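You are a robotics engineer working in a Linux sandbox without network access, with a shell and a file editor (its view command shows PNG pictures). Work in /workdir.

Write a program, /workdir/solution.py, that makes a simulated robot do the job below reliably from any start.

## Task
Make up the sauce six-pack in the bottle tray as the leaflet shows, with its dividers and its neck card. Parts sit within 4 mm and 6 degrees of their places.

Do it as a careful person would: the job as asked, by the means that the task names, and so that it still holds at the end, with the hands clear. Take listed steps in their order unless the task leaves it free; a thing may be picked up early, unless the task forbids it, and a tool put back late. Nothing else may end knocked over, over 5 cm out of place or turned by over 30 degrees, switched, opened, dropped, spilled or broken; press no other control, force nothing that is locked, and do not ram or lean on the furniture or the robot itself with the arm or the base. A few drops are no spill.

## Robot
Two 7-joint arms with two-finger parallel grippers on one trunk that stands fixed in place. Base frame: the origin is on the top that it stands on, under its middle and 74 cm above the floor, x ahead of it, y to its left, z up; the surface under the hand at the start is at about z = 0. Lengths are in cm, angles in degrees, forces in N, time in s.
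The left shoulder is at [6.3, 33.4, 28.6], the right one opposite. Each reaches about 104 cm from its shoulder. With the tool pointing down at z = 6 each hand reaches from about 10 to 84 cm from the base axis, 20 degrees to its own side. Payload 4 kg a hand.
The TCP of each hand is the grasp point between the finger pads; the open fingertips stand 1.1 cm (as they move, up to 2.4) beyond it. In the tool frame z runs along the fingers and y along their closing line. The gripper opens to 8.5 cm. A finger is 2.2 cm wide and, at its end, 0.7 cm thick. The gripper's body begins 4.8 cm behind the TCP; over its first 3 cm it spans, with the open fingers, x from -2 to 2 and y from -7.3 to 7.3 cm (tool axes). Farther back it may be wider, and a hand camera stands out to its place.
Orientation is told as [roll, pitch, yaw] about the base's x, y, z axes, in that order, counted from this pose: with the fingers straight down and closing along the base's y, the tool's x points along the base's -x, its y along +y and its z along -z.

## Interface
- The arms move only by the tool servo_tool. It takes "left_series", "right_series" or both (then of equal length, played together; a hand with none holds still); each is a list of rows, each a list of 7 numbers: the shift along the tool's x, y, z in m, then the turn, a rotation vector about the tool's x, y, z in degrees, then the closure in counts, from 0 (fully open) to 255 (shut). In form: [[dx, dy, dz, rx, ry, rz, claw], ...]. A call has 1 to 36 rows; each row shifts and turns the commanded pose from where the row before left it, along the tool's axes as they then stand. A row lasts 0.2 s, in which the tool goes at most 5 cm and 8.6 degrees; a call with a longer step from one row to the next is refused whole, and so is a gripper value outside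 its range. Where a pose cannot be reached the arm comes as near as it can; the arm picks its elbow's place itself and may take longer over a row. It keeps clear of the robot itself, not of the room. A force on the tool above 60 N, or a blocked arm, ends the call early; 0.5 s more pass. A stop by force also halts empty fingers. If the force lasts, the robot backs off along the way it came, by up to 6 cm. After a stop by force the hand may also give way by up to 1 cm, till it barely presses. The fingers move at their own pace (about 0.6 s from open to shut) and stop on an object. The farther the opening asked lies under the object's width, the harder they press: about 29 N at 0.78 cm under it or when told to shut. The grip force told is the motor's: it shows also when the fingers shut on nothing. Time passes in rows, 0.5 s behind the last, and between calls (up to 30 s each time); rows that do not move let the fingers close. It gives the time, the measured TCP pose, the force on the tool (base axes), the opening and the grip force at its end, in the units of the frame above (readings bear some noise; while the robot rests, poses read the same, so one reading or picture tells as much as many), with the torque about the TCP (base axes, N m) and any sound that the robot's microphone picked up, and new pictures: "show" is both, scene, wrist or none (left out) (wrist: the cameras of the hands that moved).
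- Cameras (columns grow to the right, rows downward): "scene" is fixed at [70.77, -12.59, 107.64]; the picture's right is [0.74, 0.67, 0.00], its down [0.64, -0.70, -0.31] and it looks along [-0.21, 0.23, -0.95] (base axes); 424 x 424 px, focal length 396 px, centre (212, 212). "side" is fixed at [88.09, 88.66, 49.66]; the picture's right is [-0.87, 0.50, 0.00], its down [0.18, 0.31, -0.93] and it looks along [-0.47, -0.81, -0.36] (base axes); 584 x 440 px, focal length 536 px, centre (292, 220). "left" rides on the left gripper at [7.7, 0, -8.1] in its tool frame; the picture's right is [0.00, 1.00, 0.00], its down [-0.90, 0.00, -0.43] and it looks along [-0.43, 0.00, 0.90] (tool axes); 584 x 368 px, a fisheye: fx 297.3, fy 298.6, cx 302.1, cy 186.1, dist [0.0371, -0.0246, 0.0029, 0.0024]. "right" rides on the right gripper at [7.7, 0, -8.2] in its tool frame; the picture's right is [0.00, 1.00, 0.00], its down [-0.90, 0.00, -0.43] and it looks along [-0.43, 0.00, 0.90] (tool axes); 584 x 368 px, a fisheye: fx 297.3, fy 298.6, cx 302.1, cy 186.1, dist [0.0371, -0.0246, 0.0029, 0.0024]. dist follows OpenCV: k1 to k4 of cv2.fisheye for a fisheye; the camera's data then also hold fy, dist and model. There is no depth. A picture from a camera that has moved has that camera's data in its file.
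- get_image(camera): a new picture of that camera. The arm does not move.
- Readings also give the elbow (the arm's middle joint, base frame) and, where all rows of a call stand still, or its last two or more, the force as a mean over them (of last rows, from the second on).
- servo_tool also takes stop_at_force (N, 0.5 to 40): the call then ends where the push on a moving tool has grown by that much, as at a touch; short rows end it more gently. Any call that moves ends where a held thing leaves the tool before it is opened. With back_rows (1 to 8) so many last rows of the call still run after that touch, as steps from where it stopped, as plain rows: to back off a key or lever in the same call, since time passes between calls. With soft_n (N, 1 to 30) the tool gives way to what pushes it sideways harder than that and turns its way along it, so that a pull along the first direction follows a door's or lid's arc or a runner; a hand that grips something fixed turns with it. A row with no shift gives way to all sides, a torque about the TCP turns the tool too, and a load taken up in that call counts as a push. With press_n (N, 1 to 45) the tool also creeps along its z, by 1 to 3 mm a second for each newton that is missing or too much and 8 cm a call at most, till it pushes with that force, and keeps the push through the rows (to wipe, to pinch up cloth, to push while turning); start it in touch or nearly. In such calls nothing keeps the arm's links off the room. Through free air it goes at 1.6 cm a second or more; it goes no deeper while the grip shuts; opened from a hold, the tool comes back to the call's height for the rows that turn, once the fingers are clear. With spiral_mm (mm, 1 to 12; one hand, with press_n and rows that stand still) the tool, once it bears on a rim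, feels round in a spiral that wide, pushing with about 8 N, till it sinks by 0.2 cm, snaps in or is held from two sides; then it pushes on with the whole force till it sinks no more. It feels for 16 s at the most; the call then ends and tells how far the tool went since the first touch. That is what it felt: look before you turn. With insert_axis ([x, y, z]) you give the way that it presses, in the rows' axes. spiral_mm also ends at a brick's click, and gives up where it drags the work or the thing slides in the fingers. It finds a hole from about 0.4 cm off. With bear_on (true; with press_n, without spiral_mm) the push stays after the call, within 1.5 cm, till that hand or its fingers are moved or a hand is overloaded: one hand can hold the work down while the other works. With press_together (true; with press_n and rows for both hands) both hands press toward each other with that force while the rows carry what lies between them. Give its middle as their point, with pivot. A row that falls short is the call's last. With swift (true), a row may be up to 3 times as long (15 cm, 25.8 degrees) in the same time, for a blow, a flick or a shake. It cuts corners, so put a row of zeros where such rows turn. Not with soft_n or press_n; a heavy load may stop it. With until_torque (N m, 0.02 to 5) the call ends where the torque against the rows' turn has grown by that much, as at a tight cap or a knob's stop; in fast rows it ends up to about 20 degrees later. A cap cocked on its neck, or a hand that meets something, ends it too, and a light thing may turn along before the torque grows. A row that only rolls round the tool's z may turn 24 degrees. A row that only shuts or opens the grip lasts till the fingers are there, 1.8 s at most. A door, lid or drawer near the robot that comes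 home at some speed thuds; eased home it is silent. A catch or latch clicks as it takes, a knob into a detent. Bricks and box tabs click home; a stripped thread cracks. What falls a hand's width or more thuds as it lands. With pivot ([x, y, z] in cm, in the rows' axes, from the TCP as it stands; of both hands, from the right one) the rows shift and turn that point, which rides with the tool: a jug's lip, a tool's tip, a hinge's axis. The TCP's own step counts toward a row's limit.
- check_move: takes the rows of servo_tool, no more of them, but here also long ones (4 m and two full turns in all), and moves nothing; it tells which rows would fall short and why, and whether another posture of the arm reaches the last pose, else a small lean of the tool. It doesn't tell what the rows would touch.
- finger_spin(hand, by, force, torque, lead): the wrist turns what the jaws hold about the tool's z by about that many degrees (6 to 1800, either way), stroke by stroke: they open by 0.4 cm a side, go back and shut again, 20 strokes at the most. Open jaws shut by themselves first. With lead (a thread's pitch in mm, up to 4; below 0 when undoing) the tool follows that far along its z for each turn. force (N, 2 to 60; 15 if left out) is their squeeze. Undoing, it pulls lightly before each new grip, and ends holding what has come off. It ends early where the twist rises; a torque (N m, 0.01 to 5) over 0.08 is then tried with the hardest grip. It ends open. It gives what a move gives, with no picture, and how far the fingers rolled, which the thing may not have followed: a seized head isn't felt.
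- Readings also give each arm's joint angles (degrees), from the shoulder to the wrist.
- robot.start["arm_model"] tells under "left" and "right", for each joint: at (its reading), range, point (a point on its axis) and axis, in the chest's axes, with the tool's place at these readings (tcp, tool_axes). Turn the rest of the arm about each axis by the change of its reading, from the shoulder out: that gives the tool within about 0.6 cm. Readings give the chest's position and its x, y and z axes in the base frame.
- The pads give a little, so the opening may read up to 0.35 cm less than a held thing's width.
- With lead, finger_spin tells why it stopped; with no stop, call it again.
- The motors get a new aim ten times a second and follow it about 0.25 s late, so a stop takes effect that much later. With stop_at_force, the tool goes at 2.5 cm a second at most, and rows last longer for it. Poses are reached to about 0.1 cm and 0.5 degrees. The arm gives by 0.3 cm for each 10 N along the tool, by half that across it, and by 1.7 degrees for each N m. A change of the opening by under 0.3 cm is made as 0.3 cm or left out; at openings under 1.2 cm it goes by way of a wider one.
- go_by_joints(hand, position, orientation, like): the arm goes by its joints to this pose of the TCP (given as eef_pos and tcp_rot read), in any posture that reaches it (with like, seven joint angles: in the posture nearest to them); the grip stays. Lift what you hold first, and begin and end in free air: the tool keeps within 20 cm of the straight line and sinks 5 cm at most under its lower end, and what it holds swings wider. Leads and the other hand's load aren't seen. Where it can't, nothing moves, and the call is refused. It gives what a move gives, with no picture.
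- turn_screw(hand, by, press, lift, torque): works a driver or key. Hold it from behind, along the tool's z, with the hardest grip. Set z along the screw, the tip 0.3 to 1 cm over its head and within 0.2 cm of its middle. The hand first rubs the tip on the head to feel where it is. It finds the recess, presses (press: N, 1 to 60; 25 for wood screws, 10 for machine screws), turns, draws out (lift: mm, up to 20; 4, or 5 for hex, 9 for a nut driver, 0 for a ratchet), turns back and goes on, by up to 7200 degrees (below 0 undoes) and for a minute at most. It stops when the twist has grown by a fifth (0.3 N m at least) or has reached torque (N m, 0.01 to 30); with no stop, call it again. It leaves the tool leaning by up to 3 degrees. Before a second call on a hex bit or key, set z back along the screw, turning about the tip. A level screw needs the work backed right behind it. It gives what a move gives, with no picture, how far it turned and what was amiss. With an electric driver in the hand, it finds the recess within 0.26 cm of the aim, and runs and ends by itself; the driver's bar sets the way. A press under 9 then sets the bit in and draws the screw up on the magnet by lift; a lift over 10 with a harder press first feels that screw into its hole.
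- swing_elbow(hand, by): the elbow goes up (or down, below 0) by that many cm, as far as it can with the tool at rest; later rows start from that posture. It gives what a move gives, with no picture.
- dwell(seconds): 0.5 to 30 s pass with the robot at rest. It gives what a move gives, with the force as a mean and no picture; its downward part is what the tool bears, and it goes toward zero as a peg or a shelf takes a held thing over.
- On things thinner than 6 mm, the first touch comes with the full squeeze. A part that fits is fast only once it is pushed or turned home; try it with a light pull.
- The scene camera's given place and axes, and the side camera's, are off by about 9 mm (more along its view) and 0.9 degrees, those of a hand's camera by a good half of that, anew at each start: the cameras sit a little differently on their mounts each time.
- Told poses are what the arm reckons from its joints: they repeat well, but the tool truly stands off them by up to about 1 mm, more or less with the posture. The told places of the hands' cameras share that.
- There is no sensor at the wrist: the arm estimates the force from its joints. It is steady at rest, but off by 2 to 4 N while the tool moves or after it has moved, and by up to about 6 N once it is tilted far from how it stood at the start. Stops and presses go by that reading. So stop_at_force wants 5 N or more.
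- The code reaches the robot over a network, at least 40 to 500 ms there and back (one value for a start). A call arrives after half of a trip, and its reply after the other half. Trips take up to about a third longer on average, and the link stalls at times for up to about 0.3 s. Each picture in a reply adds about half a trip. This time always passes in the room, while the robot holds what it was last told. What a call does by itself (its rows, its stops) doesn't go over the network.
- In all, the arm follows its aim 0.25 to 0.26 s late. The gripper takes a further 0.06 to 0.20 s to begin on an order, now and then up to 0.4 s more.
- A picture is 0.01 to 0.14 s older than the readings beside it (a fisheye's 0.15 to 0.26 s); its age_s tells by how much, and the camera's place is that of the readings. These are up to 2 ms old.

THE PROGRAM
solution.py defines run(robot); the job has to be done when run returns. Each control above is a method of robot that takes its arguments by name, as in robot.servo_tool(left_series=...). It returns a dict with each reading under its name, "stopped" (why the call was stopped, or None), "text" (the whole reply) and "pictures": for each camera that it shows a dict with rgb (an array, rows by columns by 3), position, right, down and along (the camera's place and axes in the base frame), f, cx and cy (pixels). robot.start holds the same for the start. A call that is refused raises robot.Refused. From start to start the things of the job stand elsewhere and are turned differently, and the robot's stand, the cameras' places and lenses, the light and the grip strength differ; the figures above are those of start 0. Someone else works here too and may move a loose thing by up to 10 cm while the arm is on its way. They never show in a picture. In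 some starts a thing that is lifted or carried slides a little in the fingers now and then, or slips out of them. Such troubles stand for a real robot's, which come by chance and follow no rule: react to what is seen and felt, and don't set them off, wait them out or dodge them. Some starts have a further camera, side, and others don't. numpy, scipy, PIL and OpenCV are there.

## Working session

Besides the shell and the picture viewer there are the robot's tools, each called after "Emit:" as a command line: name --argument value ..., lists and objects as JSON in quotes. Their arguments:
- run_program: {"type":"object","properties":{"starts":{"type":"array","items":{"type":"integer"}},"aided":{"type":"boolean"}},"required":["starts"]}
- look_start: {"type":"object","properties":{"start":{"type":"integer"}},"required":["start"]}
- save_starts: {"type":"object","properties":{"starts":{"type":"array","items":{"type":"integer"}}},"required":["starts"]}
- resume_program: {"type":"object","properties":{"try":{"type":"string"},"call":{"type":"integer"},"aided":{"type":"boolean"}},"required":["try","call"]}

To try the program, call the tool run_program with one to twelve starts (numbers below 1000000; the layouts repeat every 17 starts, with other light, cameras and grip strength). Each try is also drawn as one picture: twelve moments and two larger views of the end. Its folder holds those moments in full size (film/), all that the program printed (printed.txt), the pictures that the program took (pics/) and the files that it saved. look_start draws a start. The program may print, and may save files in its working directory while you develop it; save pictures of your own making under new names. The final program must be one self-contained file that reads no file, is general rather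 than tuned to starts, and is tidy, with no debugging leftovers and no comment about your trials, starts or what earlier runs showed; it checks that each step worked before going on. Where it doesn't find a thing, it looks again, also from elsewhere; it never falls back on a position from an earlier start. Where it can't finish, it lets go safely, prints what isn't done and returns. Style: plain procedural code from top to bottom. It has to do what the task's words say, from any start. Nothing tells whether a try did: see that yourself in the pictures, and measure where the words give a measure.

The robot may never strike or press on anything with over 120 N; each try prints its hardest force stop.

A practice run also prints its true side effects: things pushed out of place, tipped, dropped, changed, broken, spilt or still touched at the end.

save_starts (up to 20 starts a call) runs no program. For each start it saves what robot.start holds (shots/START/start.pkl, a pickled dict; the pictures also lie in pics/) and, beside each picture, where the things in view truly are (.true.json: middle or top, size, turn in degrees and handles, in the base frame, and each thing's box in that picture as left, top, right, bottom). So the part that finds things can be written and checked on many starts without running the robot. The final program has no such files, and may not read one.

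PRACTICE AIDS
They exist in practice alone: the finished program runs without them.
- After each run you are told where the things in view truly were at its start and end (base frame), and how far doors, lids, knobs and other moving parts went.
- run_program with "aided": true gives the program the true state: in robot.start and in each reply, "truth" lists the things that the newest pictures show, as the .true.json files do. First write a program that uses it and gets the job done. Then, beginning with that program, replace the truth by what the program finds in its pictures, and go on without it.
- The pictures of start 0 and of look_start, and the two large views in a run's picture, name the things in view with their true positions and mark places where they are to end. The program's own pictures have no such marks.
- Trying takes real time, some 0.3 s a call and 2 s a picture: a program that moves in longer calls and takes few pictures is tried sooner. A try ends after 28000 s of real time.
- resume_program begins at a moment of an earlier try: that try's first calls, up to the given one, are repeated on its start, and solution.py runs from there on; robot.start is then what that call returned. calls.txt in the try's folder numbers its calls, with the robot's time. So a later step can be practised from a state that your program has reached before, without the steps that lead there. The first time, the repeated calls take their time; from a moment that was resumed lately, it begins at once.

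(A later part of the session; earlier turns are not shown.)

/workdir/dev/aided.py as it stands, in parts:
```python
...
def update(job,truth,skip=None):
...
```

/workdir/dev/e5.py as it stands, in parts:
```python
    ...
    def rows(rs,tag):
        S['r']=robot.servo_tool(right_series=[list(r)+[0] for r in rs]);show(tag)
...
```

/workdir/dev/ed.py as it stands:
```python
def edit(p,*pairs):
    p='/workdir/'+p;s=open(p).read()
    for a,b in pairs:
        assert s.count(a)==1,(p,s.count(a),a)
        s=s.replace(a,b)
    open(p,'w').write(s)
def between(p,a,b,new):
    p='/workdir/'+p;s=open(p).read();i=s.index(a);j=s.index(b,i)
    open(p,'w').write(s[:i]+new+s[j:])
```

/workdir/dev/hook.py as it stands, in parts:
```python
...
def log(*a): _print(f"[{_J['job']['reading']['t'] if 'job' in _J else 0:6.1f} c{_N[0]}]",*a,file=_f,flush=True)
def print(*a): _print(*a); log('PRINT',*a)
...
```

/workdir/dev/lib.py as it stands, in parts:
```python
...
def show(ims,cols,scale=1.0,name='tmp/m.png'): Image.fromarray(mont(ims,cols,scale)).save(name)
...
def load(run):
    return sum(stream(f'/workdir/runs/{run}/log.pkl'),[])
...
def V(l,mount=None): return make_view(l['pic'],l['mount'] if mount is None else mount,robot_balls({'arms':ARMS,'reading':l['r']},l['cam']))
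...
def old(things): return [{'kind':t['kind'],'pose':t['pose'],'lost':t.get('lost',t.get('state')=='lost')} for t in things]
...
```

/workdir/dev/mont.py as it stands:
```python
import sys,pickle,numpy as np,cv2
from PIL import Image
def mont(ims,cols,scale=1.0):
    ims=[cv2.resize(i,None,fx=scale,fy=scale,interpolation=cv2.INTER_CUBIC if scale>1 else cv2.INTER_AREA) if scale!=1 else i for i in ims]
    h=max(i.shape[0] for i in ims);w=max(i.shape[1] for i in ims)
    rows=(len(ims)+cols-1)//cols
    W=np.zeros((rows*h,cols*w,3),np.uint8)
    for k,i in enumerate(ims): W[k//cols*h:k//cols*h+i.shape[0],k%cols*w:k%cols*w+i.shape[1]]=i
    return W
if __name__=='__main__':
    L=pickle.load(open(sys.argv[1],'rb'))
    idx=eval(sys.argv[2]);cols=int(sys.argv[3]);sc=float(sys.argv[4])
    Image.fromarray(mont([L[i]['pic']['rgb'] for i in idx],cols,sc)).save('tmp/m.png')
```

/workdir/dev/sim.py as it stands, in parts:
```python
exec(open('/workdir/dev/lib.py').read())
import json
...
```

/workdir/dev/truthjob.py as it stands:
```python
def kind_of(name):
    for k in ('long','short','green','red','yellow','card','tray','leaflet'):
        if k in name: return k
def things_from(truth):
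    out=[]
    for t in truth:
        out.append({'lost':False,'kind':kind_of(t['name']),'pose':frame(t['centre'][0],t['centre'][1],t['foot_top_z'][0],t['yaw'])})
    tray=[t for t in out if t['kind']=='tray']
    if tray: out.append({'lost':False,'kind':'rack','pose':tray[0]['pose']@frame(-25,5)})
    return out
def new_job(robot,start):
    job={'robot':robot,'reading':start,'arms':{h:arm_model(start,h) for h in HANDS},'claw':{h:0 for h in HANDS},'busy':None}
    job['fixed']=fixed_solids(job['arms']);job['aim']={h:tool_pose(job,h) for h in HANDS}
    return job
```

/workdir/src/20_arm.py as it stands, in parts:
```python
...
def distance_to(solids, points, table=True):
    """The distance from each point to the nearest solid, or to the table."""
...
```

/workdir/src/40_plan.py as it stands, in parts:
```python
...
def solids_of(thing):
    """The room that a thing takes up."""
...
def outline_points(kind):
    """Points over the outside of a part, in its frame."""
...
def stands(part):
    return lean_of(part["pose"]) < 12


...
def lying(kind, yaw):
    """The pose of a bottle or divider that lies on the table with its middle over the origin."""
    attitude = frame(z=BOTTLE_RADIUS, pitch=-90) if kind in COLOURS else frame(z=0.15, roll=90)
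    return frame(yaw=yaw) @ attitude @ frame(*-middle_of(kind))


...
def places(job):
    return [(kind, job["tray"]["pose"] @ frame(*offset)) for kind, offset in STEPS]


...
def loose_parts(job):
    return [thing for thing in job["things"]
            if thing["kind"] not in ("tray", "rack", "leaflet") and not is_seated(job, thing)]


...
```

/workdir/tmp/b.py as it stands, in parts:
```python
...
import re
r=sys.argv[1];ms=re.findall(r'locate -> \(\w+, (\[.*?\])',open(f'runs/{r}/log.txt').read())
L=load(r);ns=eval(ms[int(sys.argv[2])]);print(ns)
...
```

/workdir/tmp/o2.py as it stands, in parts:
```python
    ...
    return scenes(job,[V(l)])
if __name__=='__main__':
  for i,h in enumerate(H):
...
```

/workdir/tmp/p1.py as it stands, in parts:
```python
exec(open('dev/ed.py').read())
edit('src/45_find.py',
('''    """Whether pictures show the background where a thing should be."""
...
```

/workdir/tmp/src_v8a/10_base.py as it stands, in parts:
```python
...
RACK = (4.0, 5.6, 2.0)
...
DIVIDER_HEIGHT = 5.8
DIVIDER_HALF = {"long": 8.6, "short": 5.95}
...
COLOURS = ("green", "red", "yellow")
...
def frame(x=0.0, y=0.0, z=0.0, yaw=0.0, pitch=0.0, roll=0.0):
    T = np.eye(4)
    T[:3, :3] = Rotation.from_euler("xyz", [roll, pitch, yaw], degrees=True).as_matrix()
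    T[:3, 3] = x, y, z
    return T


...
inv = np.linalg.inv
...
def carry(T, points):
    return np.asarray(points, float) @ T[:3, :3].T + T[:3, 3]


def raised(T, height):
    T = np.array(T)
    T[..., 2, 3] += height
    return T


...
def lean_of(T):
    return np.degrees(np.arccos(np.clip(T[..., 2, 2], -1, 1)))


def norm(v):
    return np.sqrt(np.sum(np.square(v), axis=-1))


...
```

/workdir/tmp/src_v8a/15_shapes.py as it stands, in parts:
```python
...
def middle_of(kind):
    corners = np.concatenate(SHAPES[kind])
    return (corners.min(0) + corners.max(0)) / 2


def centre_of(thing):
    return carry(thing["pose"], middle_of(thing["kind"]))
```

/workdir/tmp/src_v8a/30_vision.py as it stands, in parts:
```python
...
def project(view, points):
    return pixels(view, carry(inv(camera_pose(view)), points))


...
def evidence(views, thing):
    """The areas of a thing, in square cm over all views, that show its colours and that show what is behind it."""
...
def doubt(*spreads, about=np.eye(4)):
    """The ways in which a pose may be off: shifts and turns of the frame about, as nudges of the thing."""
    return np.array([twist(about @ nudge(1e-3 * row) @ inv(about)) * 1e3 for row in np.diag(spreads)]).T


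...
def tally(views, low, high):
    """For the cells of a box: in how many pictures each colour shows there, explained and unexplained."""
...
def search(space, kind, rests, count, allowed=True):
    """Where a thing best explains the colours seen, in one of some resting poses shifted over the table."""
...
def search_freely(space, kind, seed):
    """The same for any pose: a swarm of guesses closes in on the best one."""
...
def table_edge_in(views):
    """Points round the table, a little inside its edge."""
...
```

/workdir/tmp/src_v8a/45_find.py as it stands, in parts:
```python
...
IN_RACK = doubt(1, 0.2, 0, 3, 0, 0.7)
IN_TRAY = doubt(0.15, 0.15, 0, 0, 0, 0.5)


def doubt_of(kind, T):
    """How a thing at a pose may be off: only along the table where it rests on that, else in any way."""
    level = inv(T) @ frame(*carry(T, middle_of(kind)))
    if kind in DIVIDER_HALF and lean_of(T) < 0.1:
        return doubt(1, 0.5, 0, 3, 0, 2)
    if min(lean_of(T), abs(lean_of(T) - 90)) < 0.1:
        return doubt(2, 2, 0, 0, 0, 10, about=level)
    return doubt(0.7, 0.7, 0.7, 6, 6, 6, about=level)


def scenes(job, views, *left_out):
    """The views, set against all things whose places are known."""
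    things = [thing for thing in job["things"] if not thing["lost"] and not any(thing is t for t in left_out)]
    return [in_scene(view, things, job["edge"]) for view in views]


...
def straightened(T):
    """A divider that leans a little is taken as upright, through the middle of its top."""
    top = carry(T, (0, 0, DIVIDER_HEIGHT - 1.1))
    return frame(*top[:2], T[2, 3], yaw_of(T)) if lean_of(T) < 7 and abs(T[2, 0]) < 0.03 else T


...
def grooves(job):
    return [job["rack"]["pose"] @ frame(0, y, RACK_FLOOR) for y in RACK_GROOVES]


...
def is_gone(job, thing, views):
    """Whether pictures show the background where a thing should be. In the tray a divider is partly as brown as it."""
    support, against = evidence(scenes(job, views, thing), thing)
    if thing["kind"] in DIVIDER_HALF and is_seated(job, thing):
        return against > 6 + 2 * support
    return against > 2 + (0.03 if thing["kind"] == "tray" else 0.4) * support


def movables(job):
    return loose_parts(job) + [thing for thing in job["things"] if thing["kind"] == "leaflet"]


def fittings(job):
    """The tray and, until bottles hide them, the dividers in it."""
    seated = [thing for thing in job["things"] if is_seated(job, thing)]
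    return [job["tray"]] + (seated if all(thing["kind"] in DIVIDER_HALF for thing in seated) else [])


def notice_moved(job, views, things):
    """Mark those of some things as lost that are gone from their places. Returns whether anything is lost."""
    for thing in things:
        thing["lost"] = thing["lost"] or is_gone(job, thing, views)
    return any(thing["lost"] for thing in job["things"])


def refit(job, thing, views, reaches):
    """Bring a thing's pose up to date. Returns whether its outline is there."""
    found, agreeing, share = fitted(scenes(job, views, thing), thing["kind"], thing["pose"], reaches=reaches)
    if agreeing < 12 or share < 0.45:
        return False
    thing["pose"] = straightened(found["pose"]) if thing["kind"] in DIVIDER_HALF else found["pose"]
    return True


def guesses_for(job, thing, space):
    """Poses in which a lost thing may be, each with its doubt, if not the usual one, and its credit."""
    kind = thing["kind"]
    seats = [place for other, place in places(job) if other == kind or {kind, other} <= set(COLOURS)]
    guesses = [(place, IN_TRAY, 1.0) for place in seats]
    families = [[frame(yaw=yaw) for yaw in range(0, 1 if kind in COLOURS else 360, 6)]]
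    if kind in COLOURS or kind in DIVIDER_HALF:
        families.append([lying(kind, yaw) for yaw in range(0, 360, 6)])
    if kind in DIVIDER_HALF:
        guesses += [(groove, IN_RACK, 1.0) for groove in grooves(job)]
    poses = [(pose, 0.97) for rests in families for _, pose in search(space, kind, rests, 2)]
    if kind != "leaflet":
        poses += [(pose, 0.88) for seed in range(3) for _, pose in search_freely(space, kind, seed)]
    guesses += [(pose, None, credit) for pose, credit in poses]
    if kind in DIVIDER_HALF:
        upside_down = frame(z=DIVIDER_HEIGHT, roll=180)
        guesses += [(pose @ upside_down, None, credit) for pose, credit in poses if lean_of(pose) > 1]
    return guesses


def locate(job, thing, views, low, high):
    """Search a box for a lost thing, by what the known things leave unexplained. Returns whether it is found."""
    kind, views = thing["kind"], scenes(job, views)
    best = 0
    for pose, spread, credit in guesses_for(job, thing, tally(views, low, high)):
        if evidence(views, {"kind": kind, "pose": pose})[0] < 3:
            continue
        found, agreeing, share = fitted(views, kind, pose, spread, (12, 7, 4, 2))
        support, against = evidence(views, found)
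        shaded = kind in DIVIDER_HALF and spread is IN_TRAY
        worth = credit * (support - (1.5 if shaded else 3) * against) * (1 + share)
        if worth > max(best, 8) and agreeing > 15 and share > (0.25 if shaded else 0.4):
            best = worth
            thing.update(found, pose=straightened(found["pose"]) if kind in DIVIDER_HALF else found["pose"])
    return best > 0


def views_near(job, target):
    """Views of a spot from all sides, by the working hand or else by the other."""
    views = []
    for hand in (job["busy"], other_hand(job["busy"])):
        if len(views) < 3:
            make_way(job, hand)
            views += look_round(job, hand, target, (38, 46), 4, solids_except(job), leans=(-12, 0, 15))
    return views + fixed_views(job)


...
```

```bash
cd /workdir && export OMP_NUM_THREADS=1 && cat > tmp/loc.py <<'E'
# usage: loc.py PART(0|1) OUT [filter]   replays find_again on logged views
exec(open('dev/lib.py').read())
import re
def cases(r):
    txt=open(f'runs/{r}/log.txt').read()
    ms=[(int(c),eval(m)) for c,m in re.findall(r' c(\d+)\] locate -> \(\w+, (\[.*?\])',txt)]
    return [(c,ns) for c,ns in ms if len(ns)<=8]
def setup(L,ns,edge):
    l=L[ns[-1]];job=new_job(None,{**_st,**l['r']});job['things']=old(l['things']);job['held']={};job['edge']=edge
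    for k in ('tray','rack'): job[k]=[t for t in job['things'] if t['kind']==k][0]
    return job,[V(L[n]) for n in ns],[t for n in ns for t in L[n]['truth']]
def miss(thing,truth):
    c=centre_of(thing);t=min([t for t in truth if kind_of(t['name'])==thing['kind']],key=lambda t:norm(c-t['centre']))
    return norm(c-t['centre']),t
def replay(job,views):
    thing=[t for t in job['things'] if t['lost']][0];near=centre_of(thing)*(1,1,0)
    for other in movables(job):
        if not other["lost"] and not is_gone(job, other, views): refit(job, other, views, (8, 4, 2))
    notice_moved(job, views, movables(job) + fittings(job))
    reach = 40 if thing["kind"] == "leaflet" else 28
    return thing,locate(job, thing, views, near - (reach, reach, 0), near + (reach, reach, reach))
if __name__=='__main__':
  out=open(sys.argv[2],'w')
  for d in sorted(glob.glob('runs/01[236]_*')+glob.glob('runs/027_*')+glob.glob('runs/02[89]_*'))[int(sys.argv[1])::2]:
    r=d.split('/')[-1]
    try: cs=cases(r)
    except FileNotFoundError: continue
    if not cs or len(sys.argv)>3 and not re.search(sys.argv[3],r): continue
    try: L=load(r)
    except Exception as e: print(r,e);continue
    if not L[-1].get('truth'): continue
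    edge=table_edge_in([V(x) for x in L[:11]])
    for c,ns in cs:
        if ns[-1]>=len(L): continue
        job,views,truth=setup(L,ns,edge)
        if not any(t['lost'] for t in job['things']): continue
        t0=time.process_time();thing,ok=replay(job,views);e,t=miss(thing,truth)
        lean=lean_of(thing['pose']);oth=[f"{o['kind']}:{miss(o,truth)[0]:.1f}" for o in loose_parts(job) if o is not thing and not o['lost'] and o['kind'] in DIVIDER_HALF and any(kind_of(t['name'])==o['kind'] for t in truth) and miss(o,truth)[0]>.4]
        print(r,c,int(ok),thing['kind'],f"{e:.2f} lean {lean:.0f} tilt {t['tilt']} z {t['centre'][2]} d {centre_of(thing)-t['centre']} {time.process_time()-t0:.0f}s",*oth,file=out,flush=True)
    del L
E
(timeout 570 python tmp/loc.py 0 tmp/loc0.txt > tmp/loc0.err 2>&1 & timeout 570 python tmp/loc.py 1 tmp/loc1.txt > tmp/loc1.err 2>&1; wait); tail -3 tmp/loc?.err; wc -l tmp/loc?.txt
```

```text
   75 tmp/loc0.txt
  123 tmp/loc1.txt
  198 totaltail: option used in invalid context -- 3
```

```bash
cd /workdir; cat tmp/loc0.err tmp/loc1.err | tail -n 5; cat tmp/loc0.txt tmp/loc1.txt | sort > tmp/loc_v8a.txt; awk '{d=$7-$9; if(d<0)d=-d; if($3==0||$5>0.4||(d>8&&d<172)||$NF~/:/) print}' tmp/loc_v8a.txt | cut -c1-150; echo; cut -d' ' -f1 tmp/loc_v8a.txt | uniq -c | awk '{printf "%s:%s ",$2,$1}'
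```

```text
016_start200 [Errno 2] No such file or directory: '/workdir/runs/016_start200/log.pkl'
016_start202 [Errno 2] No such file or directory: '/workdir/runs/016_start202/log.pkl'
016_start208 [Errno 2] No such file or directory: '/workdir/runs/016_start208/log.pkl'
016_start210 [Errno 2] No such file or directory: '/workdir/runs/016_start210/log.pkl'
016_start201 [Errno 2] No such file or directory: '/workdir/runs/016_start201/log.pkl'
016_start203 232 0 red 22.50 lean 0 tilt 0 z 6.7 d [ -0.59 -21.24   7.42] 2s
016_start203 265 0 red 22.50 lean 0 tilt 0 z 6.7 d [ -0.59 -21.24   7.42] 2s
016_start203 298 0 red 22.50 lean 0 tilt 0 z 6.7 d [ -0.59 -21.24   7.42] 2s
016_start205 139 1 short 18.59 lean 21 tilt 87 z 29.2 d [  0.21   1.43 -18.53] 4s
016_start205 167 0 short 45.58 lean 90 tilt 7 z 3.5 d [-38.43 -24.28  -3.35] 3s
016_start205 197 0 short 50.65 lean 90 tilt 7 z 3.5 d [-45.03 -22.95  -3.39] 3s
016_start205 223 1 short 41.28 lean 30 tilt 7 z 3.5 d [-24.18 -20.1   26.73] 3s
016_start205 250 0 short 50.56 lean 90 tilt 7 z 3.5 d [-44.85 -23.1   -3.38] 2s
016_start205 279 0 short 51.25 lean 90 tilt 7 z 3.5 d [-46.37 -21.57  -3.36] 3s short:0.4
016_start205 309 0 short 50.75 lean 90 tilt 7 z 3.5 d [-45.3  -22.63  -3.37] 2s
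016_start205 337 0 short 51.37 lean 90 tilt 7 z 3.5 d [-46.6  -21.35  -3.37] 3s
016_start205 367 0 short 50.67 lean 90 tilt 7 z 3.5 d [-45.15 -22.75  -3.4 ] 2s
016_start205 396 0 short 51.34 lean 90 tilt 7 z 3.5 d [-46.55 -21.37  -3.35] 3s
016_start207 362 1 card 0.42 lean 0 tilt 3 z 3.6 d [ 0.02  0.13 -0.4 ] 3s
027_start600 122 1 short 0.67 lean 8 tilt 7 z 3.5 d [ 0.22  0.03 -0.63] 4s
027_start603 113 1 long 0.11 lean 10 tilt 10 z 2.9 d [-0.05 -0.08 -0.04] 5s short:0.4
027_start603 167 1 short 0.17 lean 112 tilt 111 z 1.5 d [-0.01  0.05  0.16] 4s short:0.6
027_start605 86 1 short 0.65 lean 10 tilt 7 z 3.5 d [-0.03  0.1  -0.65] 4s
027_start606 198 1 short 0.20 lean 36 tilt 36 z 4.4 d [-0.06 -0.12  0.14] 4s short:2.4
027_start606 237 1 short 0.03 lean 32 tilt 34 z 4.5 d [ 0.03  0.01 -0.  ] 4s short:2.3
027_start606 265 1 short 0.05 lean 33 tilt 34 z 4.5 d [ 0.04 -0.02  0.02] 4s short:2.2
027_start606 291 1 short 0.15 lean 33 tilt 32 z 4.5 d [ 0.13 -0.07 -0.05] 4s short:2.1
027_start606 319 1 short 0.07 lean 33 tilt 32 z 4.5 d [ 0.05 -0.04  0.03] 4s short:2.1
027_start606 336 1 short 0.89 lean 9 tilt 7 z 3.5 d [-0.16  0.03 -0.88] 4s
027_start607 255 1 short 2.01 lean 0 tilt 0 z 4.9 d [ 0.16 -0.02 -2.  ] 4s
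027_start607 73 0 long 7.90 lean 0 tilt 0 z 4.9 d [-0.02  0.1   7.9 ] 3s
027_start608 272 1 short 0.27 lean 37 tilt 41 z 4.3 d [-0.27  0.01  0.02] 4s short:1.4
027_start608 297 1 short 0.22 lean 32 tilt 34 z 4.3 d [-0.19  0.08  0.08] 4s short:3.0
027_start608 93 0 short 0.33 lean 0 tilt 7 z 3.5 d [-0.33 -0.   -0.  ] 4s
027_start609 199 1 short 1.75 lean 90 tilt 74 z 1.9 d [-0.11 -0.06 -1.75] 4s
027_start609 225 1 short 3.11 lean 141 tilt 74 z 1.9 d [-0.51  1.14  2.85] 4s
027_start609 251 1 short 1.76 lean 90 tilt 74 z 1.9 d [-0.18 -0.08 -1.75] 4s
027_start609 277 1 short 3.08 lean 141 tilt 74 z 1.9 d [-0.52  1.16  2.81] 4s
027_start609 304 1 short 1.68 lean 90 tilt 75 z 1.8 d [-0.27  0.11 -1.65] 4s
027_start609 330 1 short 3.01 lean 140 tilt 75 z 1.8 d [-0.58  1.19  2.7 ] 4s
027_start609 357 1 short 1.36 lean 90 tilt 80 z 1.5 d [ 0.02  0.15 -1.35] 4s
027_start609 383 1 short 1.26 lean 90 tilt 80 z 1.4 d [ 0.15 -0.   -1.25] 4s
027_start609 406 1 short 1.26 lean 90 tilt 80 z 1.4 d [ 0.15 -0.04 -1.25] 4s
027_start609 438 1 short 0.17 lean 0 tilt 7 z 3.5 d [ 0.16 -0.02  0.  ] 4s short:1.3
027_start609 471 1 short 0.14 lean 96 tilt 95 z 1.8 d [-0.06  0.11  0.06] 4s short:1.3
027_start610 332 0 short 10.00 lean 0 tilt 1 z 4.9 d [-0.11 -0.92  9.96] 3s
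027_start611 191 1 short 0.42 lean 56 tilt 49 z 3.8 d [-0.22  0.28 -0.21] 4s short:1.5
027_start611 208 1 short 0.69 lean 11 tilt 7 z 3.5 d [-0.13  0.17 -0.65] 4s short:0.7
027_start611 378 1 short 1.75 lean 90 tilt 93 z 1.9 d [ 0.07 -0.05 -1.75] 4s
027_start611 474 1 short 29.83 lean 23 tilt 0 z 4.9 d [-20.99  14.34  15.61] 4s

012_start11:2 012_start12:2 012_start19:3 012_start2:2 012_start20:5 012_start21:1 013_start101:3 013_start103:1 013_start104:5 013_start106:1 013_start107:3 013_start109:19 013_start111:4 016_start203:4 016_start204:9 016_start205:11 016_start206:16 016_start207:5 016_start209:14 016_start211:5 027_start600:4 027_start601:7 027_start602:1 027_start603:3 027_start604:7 027_start605:6 027_start606:9 027_start607:4 027_start608:6 027_start609:15 027_start610:7 027_start611:14 
```

```bash
cd /workdir && export OMP_NUM_THREADS=1 && cat > tmp/loc2.py <<'E'
__name__='x';exec(open('tmp/loc.py').read())
ims=[]
for a in sys.argv[1:]:
    r,c=a.split(':');r=r.replace('_','_start');L=load(r);edge=table_edge_in([V(x) for x in L[:11]]);ns=dict(cases(r))[int(c)]
    job,views,truth=setup(L,ns,edge);_f=fitted;rows=[]
    def fitted(vs,kind,pose,spread=None,reaches=None):
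        res=_f(vs,kind,pose,spread,reaches)
        if reaches[0]==12 or len(reaches)<3:
            e,t=miss(res[0],truth);s,g=evidence(vs,res[0])
            rows.append(f"   from lean {lean_of(pose):3.0f} e {miss({'kind':kind,'pose':pose},truth)[0]:4.1f} -> lean {lean_of(res[0]['pose']):3.0f} e {e:5.2f} z {centre_of(res[0])[2]:.1f} agree {res[1]} {res[2]:.2f} ev {s:.0f} {g:.1f} worth {(s-3*g)*(1+res[2]):.0f}")
        return res
    thing,ok=replay(job,views);fitted=_f
    e,t=miss(thing,truth);print(a,ok,thing['kind'],f'{e:.2f} lean {lean_of(thing["pose"]):.0f} truth in rack',carry(inv(job['rack']['pose']),t['centre']),t['tilt'],[x['kind'] for x in job['things'] if x['lost']]);print('\n'.join(rows))
    for v in views[:4]:
        u=project(v,np.array(t['centre'],float)).astype(int);im=np.pad(v['rgb'],((80,80),(80,80),(0,0)));u=np.clip(u,0,(583,367))
        ims.append(cv2.resize(im[u[1]:u[1]+160,u[0]:u[0]+160],None,fx=1.6,fy=1.6))
show(ims,4)
E
python tmp/loc2.py 027_609:199 027_611:378 027_607:255 027_607:73 027_600:122
```

```text
027_609:199 True short 1.75 lean 90 truth in rack [ 3.7  -6.56  1.9 ] 74 []
   from lean   0 e  4.2 -> lean   4 e  4.12 z 3.5 agree 60 0.16 ev 52 29.0 worth -40
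   from lean   0 e  1.5 -> lean  10 e  1.82 z 2.9 agree 76 0.24 ev 71 2.0 worth 81
   from lean   0 e  3.5 -> lean   3 e  3.79 z 2.9 agree 70 0.26 ev 50 2.7 worth 52
   from lean  90 e  2.1 -> lean  90 e  2.20 z 0.1 agree 217 0.48 ev 109 7.2 worth 130
   from lean  90 e  4.9 -> lean  90 e  5.27 z 0.2 agree 227 0.48 ev 77 14.6 worth 50
   from lean 152 e  2.7 -> lean 149 e  3.37 z 4.8 agree 236 0.60 ev 86 7.5 worth 103
   from lean 152 e  2.0 -> lean 138 e  2.75 z 4.4 agree 231 0.47 ev 123 9.1 worth 141
   from lean 153 e  2.1 -> lean 141 e  2.90 z 4.5 agree 223 0.49 ev 114 8.8 worth 131
   from lean  90 e  2.1 -> lean  90 e  1.75 z 0.1 agree 203 0.52 ev 107 2.6 worth 151
   from lean  90 e  4.9 -> lean  90 e  4.85 z 0.1 agree 231 0.47 ev 78 23.0 worth 13
   from lean  28 e  2.7 -> lean  34 e  3.34 z 4.8 agree 190 0.47 ev 87 11.3 worth 77
   from lean  28 e  2.0 -> lean  39 e  2.53 z 3.8 agree 184 0.42 ev 113 9.0 worth 122
   from lean  27 e  2.1 -> lean  38 e  2.67 z 3.9 agree 172 0.38 ev 108 9.3 worth 111
027_611:378 True short 1.75 lean 90 truth in rack [ 4.53 -0.09  1.9 ] 93 []
   from lean   0 e  6.2 -> lean   4 e  6.72 z 3.5 agree 51 0.15 ev 16 51.1 worth -158
   from lean   0 e  4.6 -> lean   5 e  3.01 z 3.5 agree 34 0.16 ev 58 14.4 worth 18
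   from lean   0 e  1.2 -> lean   4 e  1.78 z 2.9 agree 74 0.25 ev 93 6.0 worth 93
   from lean   0 e  1.7 -> lean   2 e  1.61 z 2.9 agree 76 0.50 ev 44 0.2 worth 66
   from lean  90 e  1.9 -> lean  90 e  1.75 z 0.1 agree 215 0.67 ev 130 0.0 worth 218
   from lean  90 e  3.9 -> lean  90 e  2.60 z 0.1 agree 108 0.40 ev 110 3.6 worth 140
   from lean  73 e  2.5 -> lean  70 e  2.36 z 4.2 agree 112 0.31 ev 146 2.5 worth 182
   from lean  75 e  2.6 -> lean  71 e  2.44 z 4.2 agree 104 0.31 ev 141 1.9 worth 178
   from lean  73 e  2.5 -> lean  70 e  2.42 z 4.2 agree 111 0.32 ev 144 2.0 worth 182
   from lean  90 e  1.9 -> lean  90 e  1.99 z 0.1 agree 173 0.48 ev 134 6.3 worth 170
   from lean  90 e  3.9 -> lean  90 e  2.28 z 0.1 agree 106 0.33 ev 119 6.3 worth 134
   from lean 107 e  2.5 -> lean 113 e  3.55 z 5.5 agree 136 0.36 ev 135 3.1 worth 171
   from lean 105 e  2.6 -> lean 111 e  3.29 z 5.2 agree 110 0.29 ev 137 3.1 worth 166
   from lean 107 e  2.5 -> lean 112 e  3.46 z 5.3 agree 120 0.32 ev 134 3.5 worth 163
027_607:255 True short 2.01 lean 0 truth in rack [0.12 3.31 4.9 ] 0 []
   from lean   0 e  7.4 -> lean   3 e  7.78 z 3.5 agree 75 0.17 ev 4 45.6 worth -156
   from lean   0 e  3.6 -> lean   1 e  3.52 z 3.5 agree 9 0.02 ev 9 30.4 worth -84
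   from lean   0 e  1.6 -> lean   4 e  1.41 z 3.5 agree 158 0.38 ev 59 0.4 worth 80
   from lean   0 e  2.1 -> lean   4 e  2.01 z 2.9 agree 135 0.41 ev 53 0.7 worth 72
   from lean   0 e  4.3 -> lean   3 e  4.60 z 2.9 agree 52 0.11 ev 27 21.4 worth -42
   from lean  90 e  7.4 -> lean  90 e  6.47 z 0.1 agree 92 0.29 ev 8 19.8 worth -67
   from lean  21 e 16.5 -> lean  20 e 16.67 z 17.9 agree 63 0.51 ev 11 0.1 worth 17
   from lean  19 e 16.3 -> lean  13 e 16.26 z 17.4 agree 66 0.53 ev 12 0.1 worth 18
   from lean  19 e 16.3 -> lean  13 e 17.09 z 18.3 agree 70 0.47 ev 12 0.6 worth 15
   from lean  90 e  7.4 -> lean  90 e  7.13 z 0.1 agree 91 0.25 ev 8 35.4 worth -122
   from lean 159 e 16.5 -> lean 171 e 16.42 z 18.2 agree 59 0.43 ev 19 3.8 worth 10
   from lean 161 e 16.3 -> lean 172 e 16.58 z 18.4 agree 54 0.37 ev 16 3.4 worth 8
   from lean 161 e 16.3 -> lean 173 e 16.35 z 18.1 agree 55 0.40 ev 20 3.4 worth 13
027_607:73 False long 7.90 lean 0 truth in rack [-0.29 -4.49  4.9 ] 0 ['long']
   from lean   0 e  1.5 -> lean   2 e  1.41 z 3.5 agree 120 0.26 ev 87 0.1 worth 110
   from lean   0 e  2.5 -> lean   2 e  2.00 z 2.9 agree 93 0.21 ev 77 2.7 worth 84
   from lean   0 e  3.2 -> lean   1 e  2.24 z 2.9 agree 117 0.25 ev 68 6.4 worth 61
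   from lean  90 e  6.5 -> lean  90 e  6.16 z 0.1 agree 44 0.10 ev 31 90.4 worth -265
   from lean  90 e  6.5 -> lean  90 e  6.40 z 0.1 agree 41 0.08 ev 31 107.9 worth -317
027_600:122 True short 0.67 lean 8 truth in rack [-0.12  0.04  3.5 ] 7 []
   from lean   0 e  4.0 -> lean   9 e  3.33 z 3.5 agree 76 0.39 ev 1 12.4 worth -50
   from lean   0 e  0.1 -> lean   7 e  0.06 z 3.5 agree 163 0.52 ev 21 0.0 worth 32
   from lean   0 e  0.7 -> lean   8 e  0.67 z 2.9 agree 113 0.72 ev 21 0.0 worth 35
   from lean   0 e 26.9 -> lean   0 e 26.08 z 2.9 agree 7 0.37 ev 5 0.6 worth 4
   from lean  90 e  7.4 -> lean  90 e  6.89 z 0.1 agree 43 0.24 ev 4 48.9 worth -176
   from lean  90 e  5.7 -> lean  90 e  3.70 z 0.1 agree 66 0.46 ev 5 3.7 worth -8
   from lean  33 e  1.1 -> lean  39 e  2.61 z 1.2 agree 81 0.37 ev 9 0.8 worth 10
   from lean 151 e  1.1 -> lean 158 e  0.63 z 3.3 agree 85 0.46 ev 11 0.4 worth 14
   from lean 152 e  1.0 -> lean 151 e  1.57 z 2.9 agree 23 0.52 ev 4 0.6 worth 3
   from lean  90 e  7.4 -> lean  90 e  7.80 z 0.1 agree 58 0.30 ev 4 49.2 worth -186
   from lean  90 e  5.7 -> lean  90 e  4.23 z 0.1 agree 53 0.25 ev 6 16.3 worth -53
   from lean 147 e  1.1 -> lean 137 e  1.37 z 2.5 agree 98 0.42 ev 15 5.4 worth -2
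   from lean  29 e  1.1 -> lean  36 e  3.51 z 4.5 agree 426 0.80 ev 0 0.0 worth 0
   from lean  28 e  1.0 -> lean  39 e  2.70 z 4.2 agree 255 0.61 ev 0 0.0 worth 0
```

View /workdir/tmp/m.png

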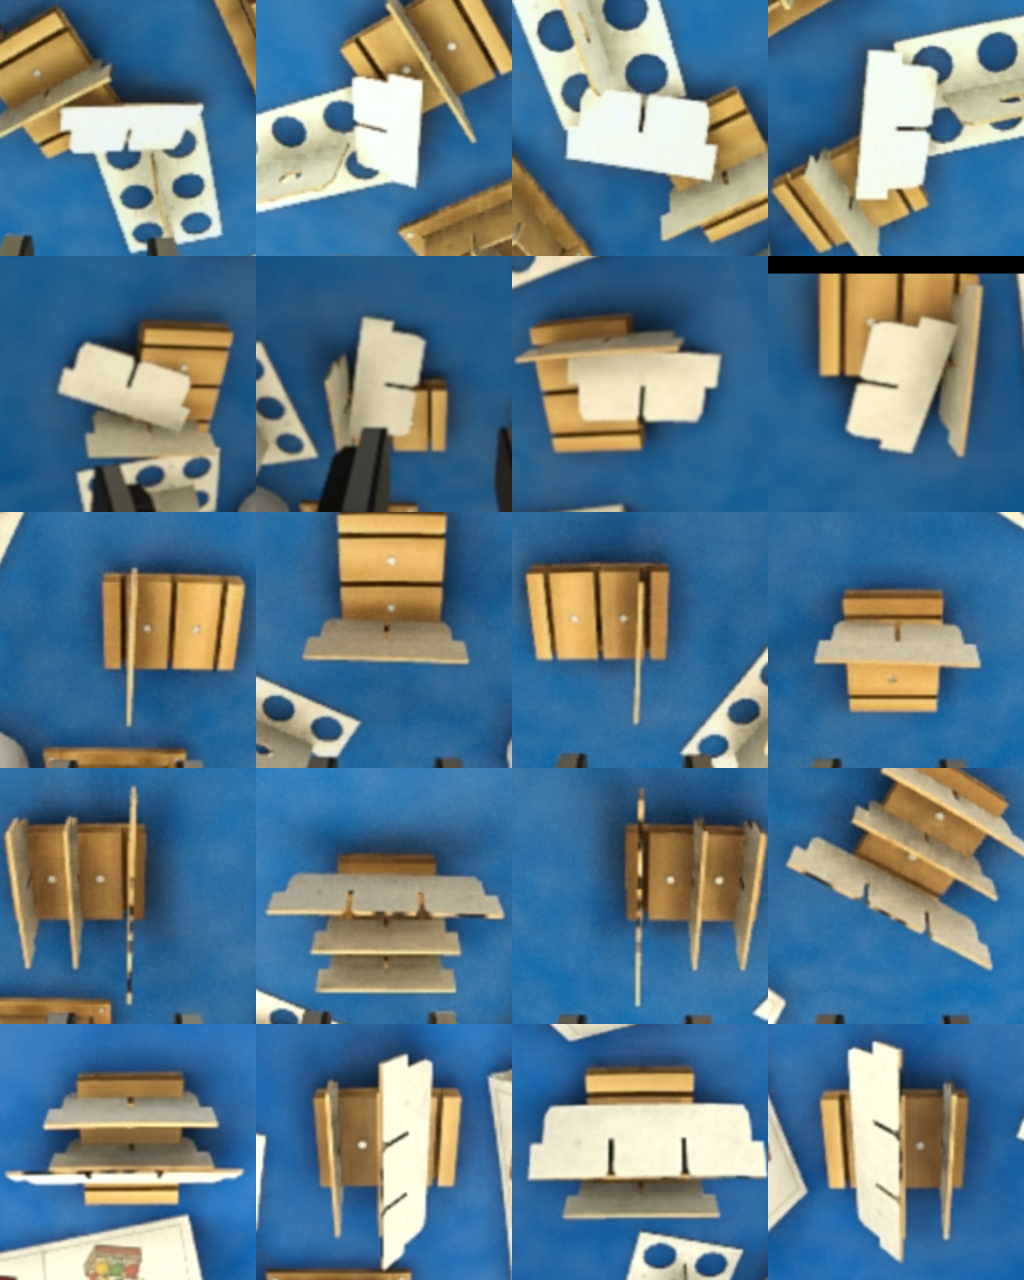

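```bash
cd /workdir && export OMP_NUM_THREADS=1 && python - <<'E'
import sys;sys.path.insert(0,'dev')
from ed import *
between('src/45_find.py','def doubt_of','def scenes','''def is_level(T):
    return min(lean_of(T), abs(lean_of(T) - 90)) < 0.1


def loose_doubt(kind, T):
    return doubt(0.7, 0.7, 0.7, 6, 6, 6, about=inv(T) @ frame(*carry(T, middle_of(kind))))


def doubt_of(kind, T):
    """How a thing at a pose may be off: only along what it rests on where it is level, else in any way."""
    if kind in DIVIDER_HALF and lean_of(T) < 0.1:
        return doubt(1, 0.5, 0, 3, 0, 2)
    if is_level(T):
        return doubt(2, 2, 0, 0, 0, 10, about=inv(T) @ frame(*carry(T, middle_of(kind))))
    return loose_doubt(kind, T)


''')
edit('src/45_find.py',('if lean_of(T) < 7 and abs(T[2, 0]) < 0.03 else T','if lean_of(T) < 10 and abs(T[2, 0]) < 0.03 else T'),
('''    found, agreeing, share = fitted(scenes(job, views, thing), thing["kind"], thing["pose"], reaches=reaches)
    if agreeing''','''    views = scenes(job, views, thing)
    slides = (0, -1.5, 1.5, -3, 3) if thing["kind"] in DIVIDER_HALF and stands(thing) and len(views) > 3 else (0,)
    fits = [fitted(views, thing["kind"], thing["pose"] @ frame(x), reaches=reaches) for x in slides]
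    found, agreeing, share = max(fits, key=lambda entry: entry[1] * entry[2])
    if agreeing'''))
between('src/45_find.py','def guesses_for','def views_near','''def guesses_for(job, thing, space):
    """Poses in which a lost thing may be, each with its doubt and its credit."""
    kind = thing["kind"]
    seats = [place for other, place in places(job) if other == kind or {kind, other} <= set(COLOURS)]
    guesses = [(place, IN_TRAY, 1.0) for place in seats]
    families = [[frame(yaw=yaw) for yaw in range(0, 1 if kind in COLOURS else 360, 6)]]
    if kind in COLOURS or kind in DIVIDER_HALF:
        families.append([lying(kind, yaw) for yaw in range(0, 360, 6)])
    if kind in DIVIDER_HALF:
        guesses += [(groove @ frame(x), IN_RACK, 1.0) for groove in grooves(job) for x in (0, -2.5, 2.5)]
        families += [raised(rests, RACK[2]) for rests in families]
    level = [pose for rests in families for _, pose in search(space, kind, rests, 2)]
    free = [] if kind == "leaflet" else [pose for seed in range(3) for _, pose in search_freely(space, kind, seed)]
    if kind in DIVIDER_HALF:
        level, free = ([*poses, *(pose @ UPSIDE_DOWN for pose in poses if lean_of(pose) > 1)] for poses in (level, free))
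        free += level
    return (guesses + [(pose, doubt_of(kind, pose), 0.97) for pose in level]
            + [(pose, loose_doubt(kind, pose), 0.88) for pose in free])


def likelihood_of_rest(job, thing):
    """Near 1 for a part that rests on the table or on known things, less where it floats or is sunk into them."""
    solids = [s for other in job["things"] if not other["lost"] for s in solids_of(other)]
    gap = distance_to(solids, carry(thing["pose"], outline_points(thing["kind"]))).min()
    return 1 / (1 + max(abs(gap) - 0.4, 0) ** 2)


def locate(job, thing, views, low, high):
    """Search a box for a lost thing, by what the known things leave unexplained. Returns whether it is found."""
    kind, views = thing["kind"], scenes(job, views)
    fits = []
    for pose, spread, credit in guesses_for(job, thing, tally(views, low, high)):
        if evidence(views, {"kind": kind, "pose": pose})[0] < 3:
            continue
        found, agreeing, share = fitted(views, kind, pose, spread, (12, 7, 4, 2))
        if kind != "leaflet" and credit < 1:
            credit *= likelihood_of_rest(job, found)
        support, against = evidence(views, found)
        shaded = kind in DIVIDER_HALF and spread is IN_TRAY
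        worth = credit * (support - (1.5 if shaded else 3) * against) * (1 + share)
        if worth > 8 and agreeing > 15 and share > (0.25 if shaded else 0.4):
            fits.append((worth, found["pose"]))
    if fits:
        pose = max(fits, key=lambda entry: entry[0])[1]
        thing.update(lost=False, pose=straightened(pose) if kind in DIVIDER_HALF else pose)
    return bool(fits)


''')
edit('src/45_find.py',('IN_TRAY = doubt(0.15, 0.15, 0, 0, 0, 0.5)\n','IN_TRAY = doubt(0.15, 0.15, 0, 0, 0, 0.5)\nUPSIDE_DOWN = frame(z=DIVIDER_HEIGHT, roll=180)\n'))
E
sed -i 's/if reaches\[0\]==12 or len(reaches)<3:/if reaches[0]==12 and evidence(vs,res[0])[0]>3*evidence(vs,res[0])[1]+10:/' tmp/loc2.py
python tmp/loc2.py 027_609:199 027_611:378 027_607:255 027_607:73 027_600:122 027_611:474
```

```text
027_609:199 True short 0.19 lean 75 truth in rack [ 3.7  -6.56  1.9 ] 74 []
   from lean   0 e  1.5 -> lean  10 e  1.82 z 2.9 agree 76 0.24 ev 71 2.0 worth 81
   from lean   0 e  3.5 -> lean   3 e  3.79 z 2.9 agree 70 0.26 ev 50 2.7 worth 52
   from lean  90 e  2.1 -> lean  90 e  2.20 z 0.1 agree 217 0.48 ev 109 7.2 worth 130
   from lean  90 e  4.9 -> lean  90 e  5.27 z 0.2 agree 227 0.48 ev 77 14.6 worth 50
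   from lean   0 e  3.4 -> lean   4 e  3.61 z 4.9 agree 83 0.28 ev 57 5.1 worth 53
   from lean  90 e  1.1 -> lean  90 e  0.82 z 2.1 agree 268 0.46 ev 180 11.8 worth 212
   from lean  90 e  4.1 -> lean  90 e  4.50 z 2.1 agree 177 0.38 ev 86 21.1 worth 31
   from lean  90 e  2.1 -> lean  90 e  1.75 z 0.1 agree 203 0.52 ev 107 2.6 worth 151
   from lean  90 e  1.1 -> lean  90 e  0.29 z 2.1 agree 362 0.58 ev 194 3.2 worth 292
   from lean 151 e  2.6 -> lean 141 e  3.20 z 4.7 agree 295 0.58 ev 108 10.0 worth 123
   from lean 152 e  2.0 -> lean 138 e  2.75 z 4.4 agree 231 0.47 ev 123 9.1 worth 141
   from lean 153 e  2.1 -> lean 138 e  2.78 z 4.4 agree 233 0.48 ev 123 9.2 worth 140
   from lean  29 e  2.6 -> lean  39 e  3.19 z 4.9 agree 265 0.53 ev 102 13.4 worth 95
   from lean  28 e  2.0 -> lean  39 e  2.53 z 3.8 agree 184 0.42 ev 113 9.0 worth 122
   from lean  27 e  2.1 -> lean  38 e  2.67 z 3.9 agree 172 0.38 ev 108 9.3 worth 111
   from lean   0 e  1.5 -> lean  22 e  2.48 z 3.5 agree 170 0.47 ev 81 3.3 worth 105
   from lean   0 e  3.5 -> lean  21 e  4.69 z 4.7 agree 117 0.35 ev 49 10.0 worth 25
   from lean  90 e  2.1 -> lean 102 e  1.09 z 1.7 agree 407 0.70 ev 183 5.4 worth 283
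   from lean  90 e  4.9 -> lean  93 e  5.22 z 0.2 agree 257 0.62 ev 80 14.0 worth 62
   from lean   0 e  3.4 -> lean  17 e  3.57 z 5.0 agree 89 0.34 ev 55 3.5 worth 60
   from lean  90 e  1.1 -> lean 104 e  0.83 z 2.1 agree 394 0.69 ev 186 8.8 worth 269
   from lean  90 e  4.1 -> lean  93 e  5.06 z 0.5 agree 262 0.60 ev 83 14.1 worth 65
   from lean  90 e  2.1 -> lean  75 e  0.19 z 2.0 agree 525 0.83 ev 198 0.0 worth 363
   from lean  90 e  1.1 -> lean  75 e  0.19 z 2.0 agree 526 0.83 ev 198 0.0 worth 363
027_611:378 True short 0.21 lean 92 truth in rack [ 4.53 -0.09  1.9 ] 93 []
   from lean   0 e  4.6 -> lean   5 e  3.01 z 3.5 agree 34 0.16 ev 58 14.4 worth 18
   from lean   0 e  2.6 -> lean   6 e  1.85 z 3.5 agree 64 0.27 ev 72 9.7 worth 54
   from lean   0 e  1.2 -> lean   4 e  1.78 z 2.9 agree 74 0.25 ev 93 6.0 worth 93
   from lean   0 e  1.7 -> lean   2 e  1.61 z 2.9 agree 76 0.50 ev 44 0.2 worth 66
   from lean  90 e  1.9 -> lean  90 e  1.75 z 0.1 agree 215 0.67 ev 130 0.0 worth 218
   from lean  90 e  3.9 -> lean  90 e  2.60 z 0.1 agree 108 0.40 ev 110 3.6 worth 140
   from lean   0 e  3.3 -> lean  11 e  3.08 z 4.8 agree 83 0.31 ev 89 11.4 worth 72
   from lean  90 e  0.5 -> lean  90 e  0.38 z 2.1 agree 214 0.38 ev 240 1.8 worth 324
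   from lean  90 e  2.8 -> lean  90 e  3.18 z 2.1 agree 103 0.27 ev 150 40.2 worth 38
   from lean  90 e  1.9 -> lean  90 e  1.99 z 0.1 agree 173 0.48 ev 134 6.3 worth 170
   from lean  90 e  3.9 -> lean  90 e  2.28 z 0.1 agree 106 0.33 ev 119 6.3 worth 134
   from lean  90 e  0.5 -> lean  90 e  0.28 z 2.1 agree 204 0.36 ev 232 6.8 worth 289
   from lean  90 e  2.8 -> lean  90 e  3.09 z 2.1 agree 119 0.32 ev 170 33.0 worth 93
   from lean  73 e  2.5 -> lean  70 e  2.36 z 4.2 agree 112 0.31 ev 146 2.5 worth 182
   from lean  75 e  2.6 -> lean  71 e  2.44 z 4.2 agree 104 0.31 ev 141 1.9 worth 178
   from lean  73 e  2.5 -> lean  70 e  2.42 z 4.2 agree 111 0.32 ev 144 2.0 worth 182
   from lean 107 e  2.5 -> lean 113 e  3.55 z 5.5 agree 136 0.36 ev 135 3.1 worth 171
   from lean 105 e  2.6 -> lean 111 e  3.29 z 5.2 agree 110 0.29 ev 137 3.1 worth 166
   from lean 107 e  2.5 -> lean 112 e  3.46 z 5.3 agree 120 0.32 ev 134 3.5 worth 163
   from lean   0 e  1.2 -> lean   9 e  1.46 z 1.6 agree 89 0.32 ev 97 0.7 worth 126
   from lean   0 e  1.7 -> lean   4 e  2.01 z 4.0 agree 107 0.48 ev 58 1.9 worth 76
   from lean  90 e  1.9 -> lean  92 e  0.21 z 2.0 agree 499 0.88 ev 253 0.0 worth 477
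   from lean  90 e  3.9 -> lean  91 e  2.47 z 0.7 agree 131 0.45 ev 111 3.9 worth 144
   from lean  90 e  0.5 -> lean  92 e  0.22 z 2.0 agree 497 0.88 ev 253 0.0 worth 476
   from lean  90 e  2.8 -> lean  89 e  3.38 z 2.3 agree 116 0.41 ev 134 3.2 worth 176
   from lean  90 e  1.9 -> lean  91 e  1.46 z 0.5 agree 140 0.43 ev 126 1.2 worth 174
   from lean  90 e  3.9 -> lean  93 e  1.97 z 0.8 agree 127 0.36 ev 123 7.3 worth 137
   from lean  90 e  0.5 -> lean  88 e  1.06 z 1.8 agree 386 0.68 ev 240 10.6 worth 349
   from lean  90 e  2.8 -> lean  95 e  3.26 z 2.2 agree 108 0.41 ev 123 1.2 worth 169
027_607:255 True short 0.20 lean 0 truth in rack [0.12 3.31 4.9 ] 0 []
   from lean   0 e  1.6 -> lean   4 e  1.41 z 3.5 agree 158 0.38 ev 59 0.4 worth 80
   from lean   0 e  3.1 -> lean   3 e  1.68 z 3.5 agree 120 0.29 ev 56 1.8 worth 66
   from lean   0 e  2.8 -> lean   5 e  1.41 z 3.5 agree 152 0.36 ev 58 0.5 worth 77
   from lean   0 e  2.1 -> lean   4 e  2.01 z 2.9 agree 135 0.41 ev 53 0.7 worth 72
   from lean   0 e  0.1 -> lean   1 e  0.18 z 4.9 agree 343 0.81 ev 74 0.0 worth 133
   from lean  21 e 16.5 -> lean  20 e 16.67 z 17.9 agree 63 0.51 ev 11 0.1 worth 17
   from lean  19 e 16.3 -> lean  13 e 16.26 z 17.4 agree 66 0.53 ev 12 0.1 worth 18
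   from lean  19 e 16.3 -> lean  13 e 17.09 z 18.3 agree 70 0.47 ev 12 0.6 worth 15
   from lean   0 e  2.1 -> lean   0 e  0.19 z 4.8 agree 397 0.88 ev 74 0.0 worth 139
   from lean   0 e  0.1 -> lean   0 e  0.20 z 4.8 agree 346 0.80 ev 74 0.0 worth 132
027_607:73 True long 0.20 lean 0 truth in rack [-0.29 -4.49  4.9 ] 0 []
   from lean   0 e  1.5 -> lean   2 e  1.41 z 3.5 agree 120 0.26 ev 87 0.1 worth 110
   from lean   0 e  2.7 -> lean   2 e  1.40 z 3.5 agree 119 0.26 ev 87 0.4 worth 108
   from lean   0 e  3.2 -> lean   2 e  2.39 z 3.5 agree 83 0.18 ev 78 8.3 worth 63
   from lean   0 e  2.5 -> lean   2 e  2.00 z 2.9 agree 93 0.21 ev 77 2.7 worth 84
   from lean   0 e  3.2 -> lean   1 e  2.24 z 2.9 agree 117 0.25 ev 68 6.4 worth 61
   from lean   0 e  0.6 -> lean   0 e  0.19 z 4.9 agree 439 0.82 ev 102 0.0 worth 185
   from lean   0 e  3.7 -> lean   0 e  3.30 z 4.9 agree 253 0.51 ev 82 11.5 worth 72
   from lean   0 e  2.5 -> lean   1 e  0.24 z 4.8 agree 451 0.84 ev 101 0.0 worth 187
   from lean   0 e  3.2 -> lean   1 e  0.25 z 4.8 agree 475 0.85 ev 101 0.0 worth 187
   from lean   0 e  0.6 -> lean   1 e  0.23 z 4.8 agree 450 0.84 ev 102 0.0 worth 187
   from lean   0 e  3.7 -> lean   1 e  2.97 z 4.7 agree 273 0.55 ev 85 10.1 worth 85
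027_600:122 True short 0.60 lean 0 truth in rack [-0.12  0.04  3.5 ] 7 []
   from lean   0 e  0.1 -> lean   7 e  0.06 z 3.5 agree 163 0.52 ev 21 0.0 worth 32
   from lean   0 e  0.7 -> lean   8 e  0.67 z 2.9 agree 113 0.72 ev 21 0.0 worth 35
   from lean   0 e  0.7 -> lean  11 e  0.47 z 3.1 agree 147 0.61 ev 21 0.0 worth 33
027_611:474 True short 0.19 lean 0 truth in rack [2.74 4.72 4.9 ] 0 []
   from lean   0 e  3.2 -> lean   6 e  2.20 z 3.5 agree 122 0.28 ev 84 7.4 worth 79
   from lean   0 e  1.6 -> lean   6 e  1.44 z 3.5 agree 177 0.36 ev 97 3.5 worth 118
   from lean   0 e  2.3 -> lean   2 e  2.01 z 2.9 agree 119 0.35 ev 87 5.0 worth 98
   from lean   0 e  4.1 -> lean   2 e  2.75 z 2.9 agree 49 0.16 ev 70 7.9 worth 54
   from lean   0 e  0.3 -> lean   0 e  0.18 z 4.9 agree 347 0.84 ev 126 0.0 worth 231
   from lean 154 e 30.1 -> lean 158 e 30.11 z 20.5 agree 44 0.68 ev 26 0.0 worth 44
   from lean 154 e 29.9 -> lean 161 e 29.93 z 20.5 agree 39 0.52 ev 28 0.2 worth 42
   from lean 151 e 30.3 -> lean 157 e 30.35 z 20.8 agree 46 0.70 ev 25 0.0 worth 42
   from lean  26 e 30.1 -> lean  23 e 30.13 z 20.5 agree 39 0.63 ev 25 0.0 worth 41
   from lean  26 e 29.9 -> lean  23 e 29.83 z 20.5 agree 42 0.64 ev 28 0.0 worth 46
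   from lean  29 e 30.3 -> lean  24 e 30.30 z 20.8 agree 37 0.60 ev 26 0.0 worth 42
   from lean   0 e  2.3 -> lean   1 e  0.22 z 4.8 agree 369 0.90 ev 126 0.0 worth 238
   from lean   0 e  4.1 -> lean   2 e  1.97 z 4.8 agree 277 0.59 ev 103 7.8 worth 126
   from lean   0 e  0.3 -> lean   1 e  0.20 z 4.8 agree 370 0.90 ev 126 0.0 worth 239
```

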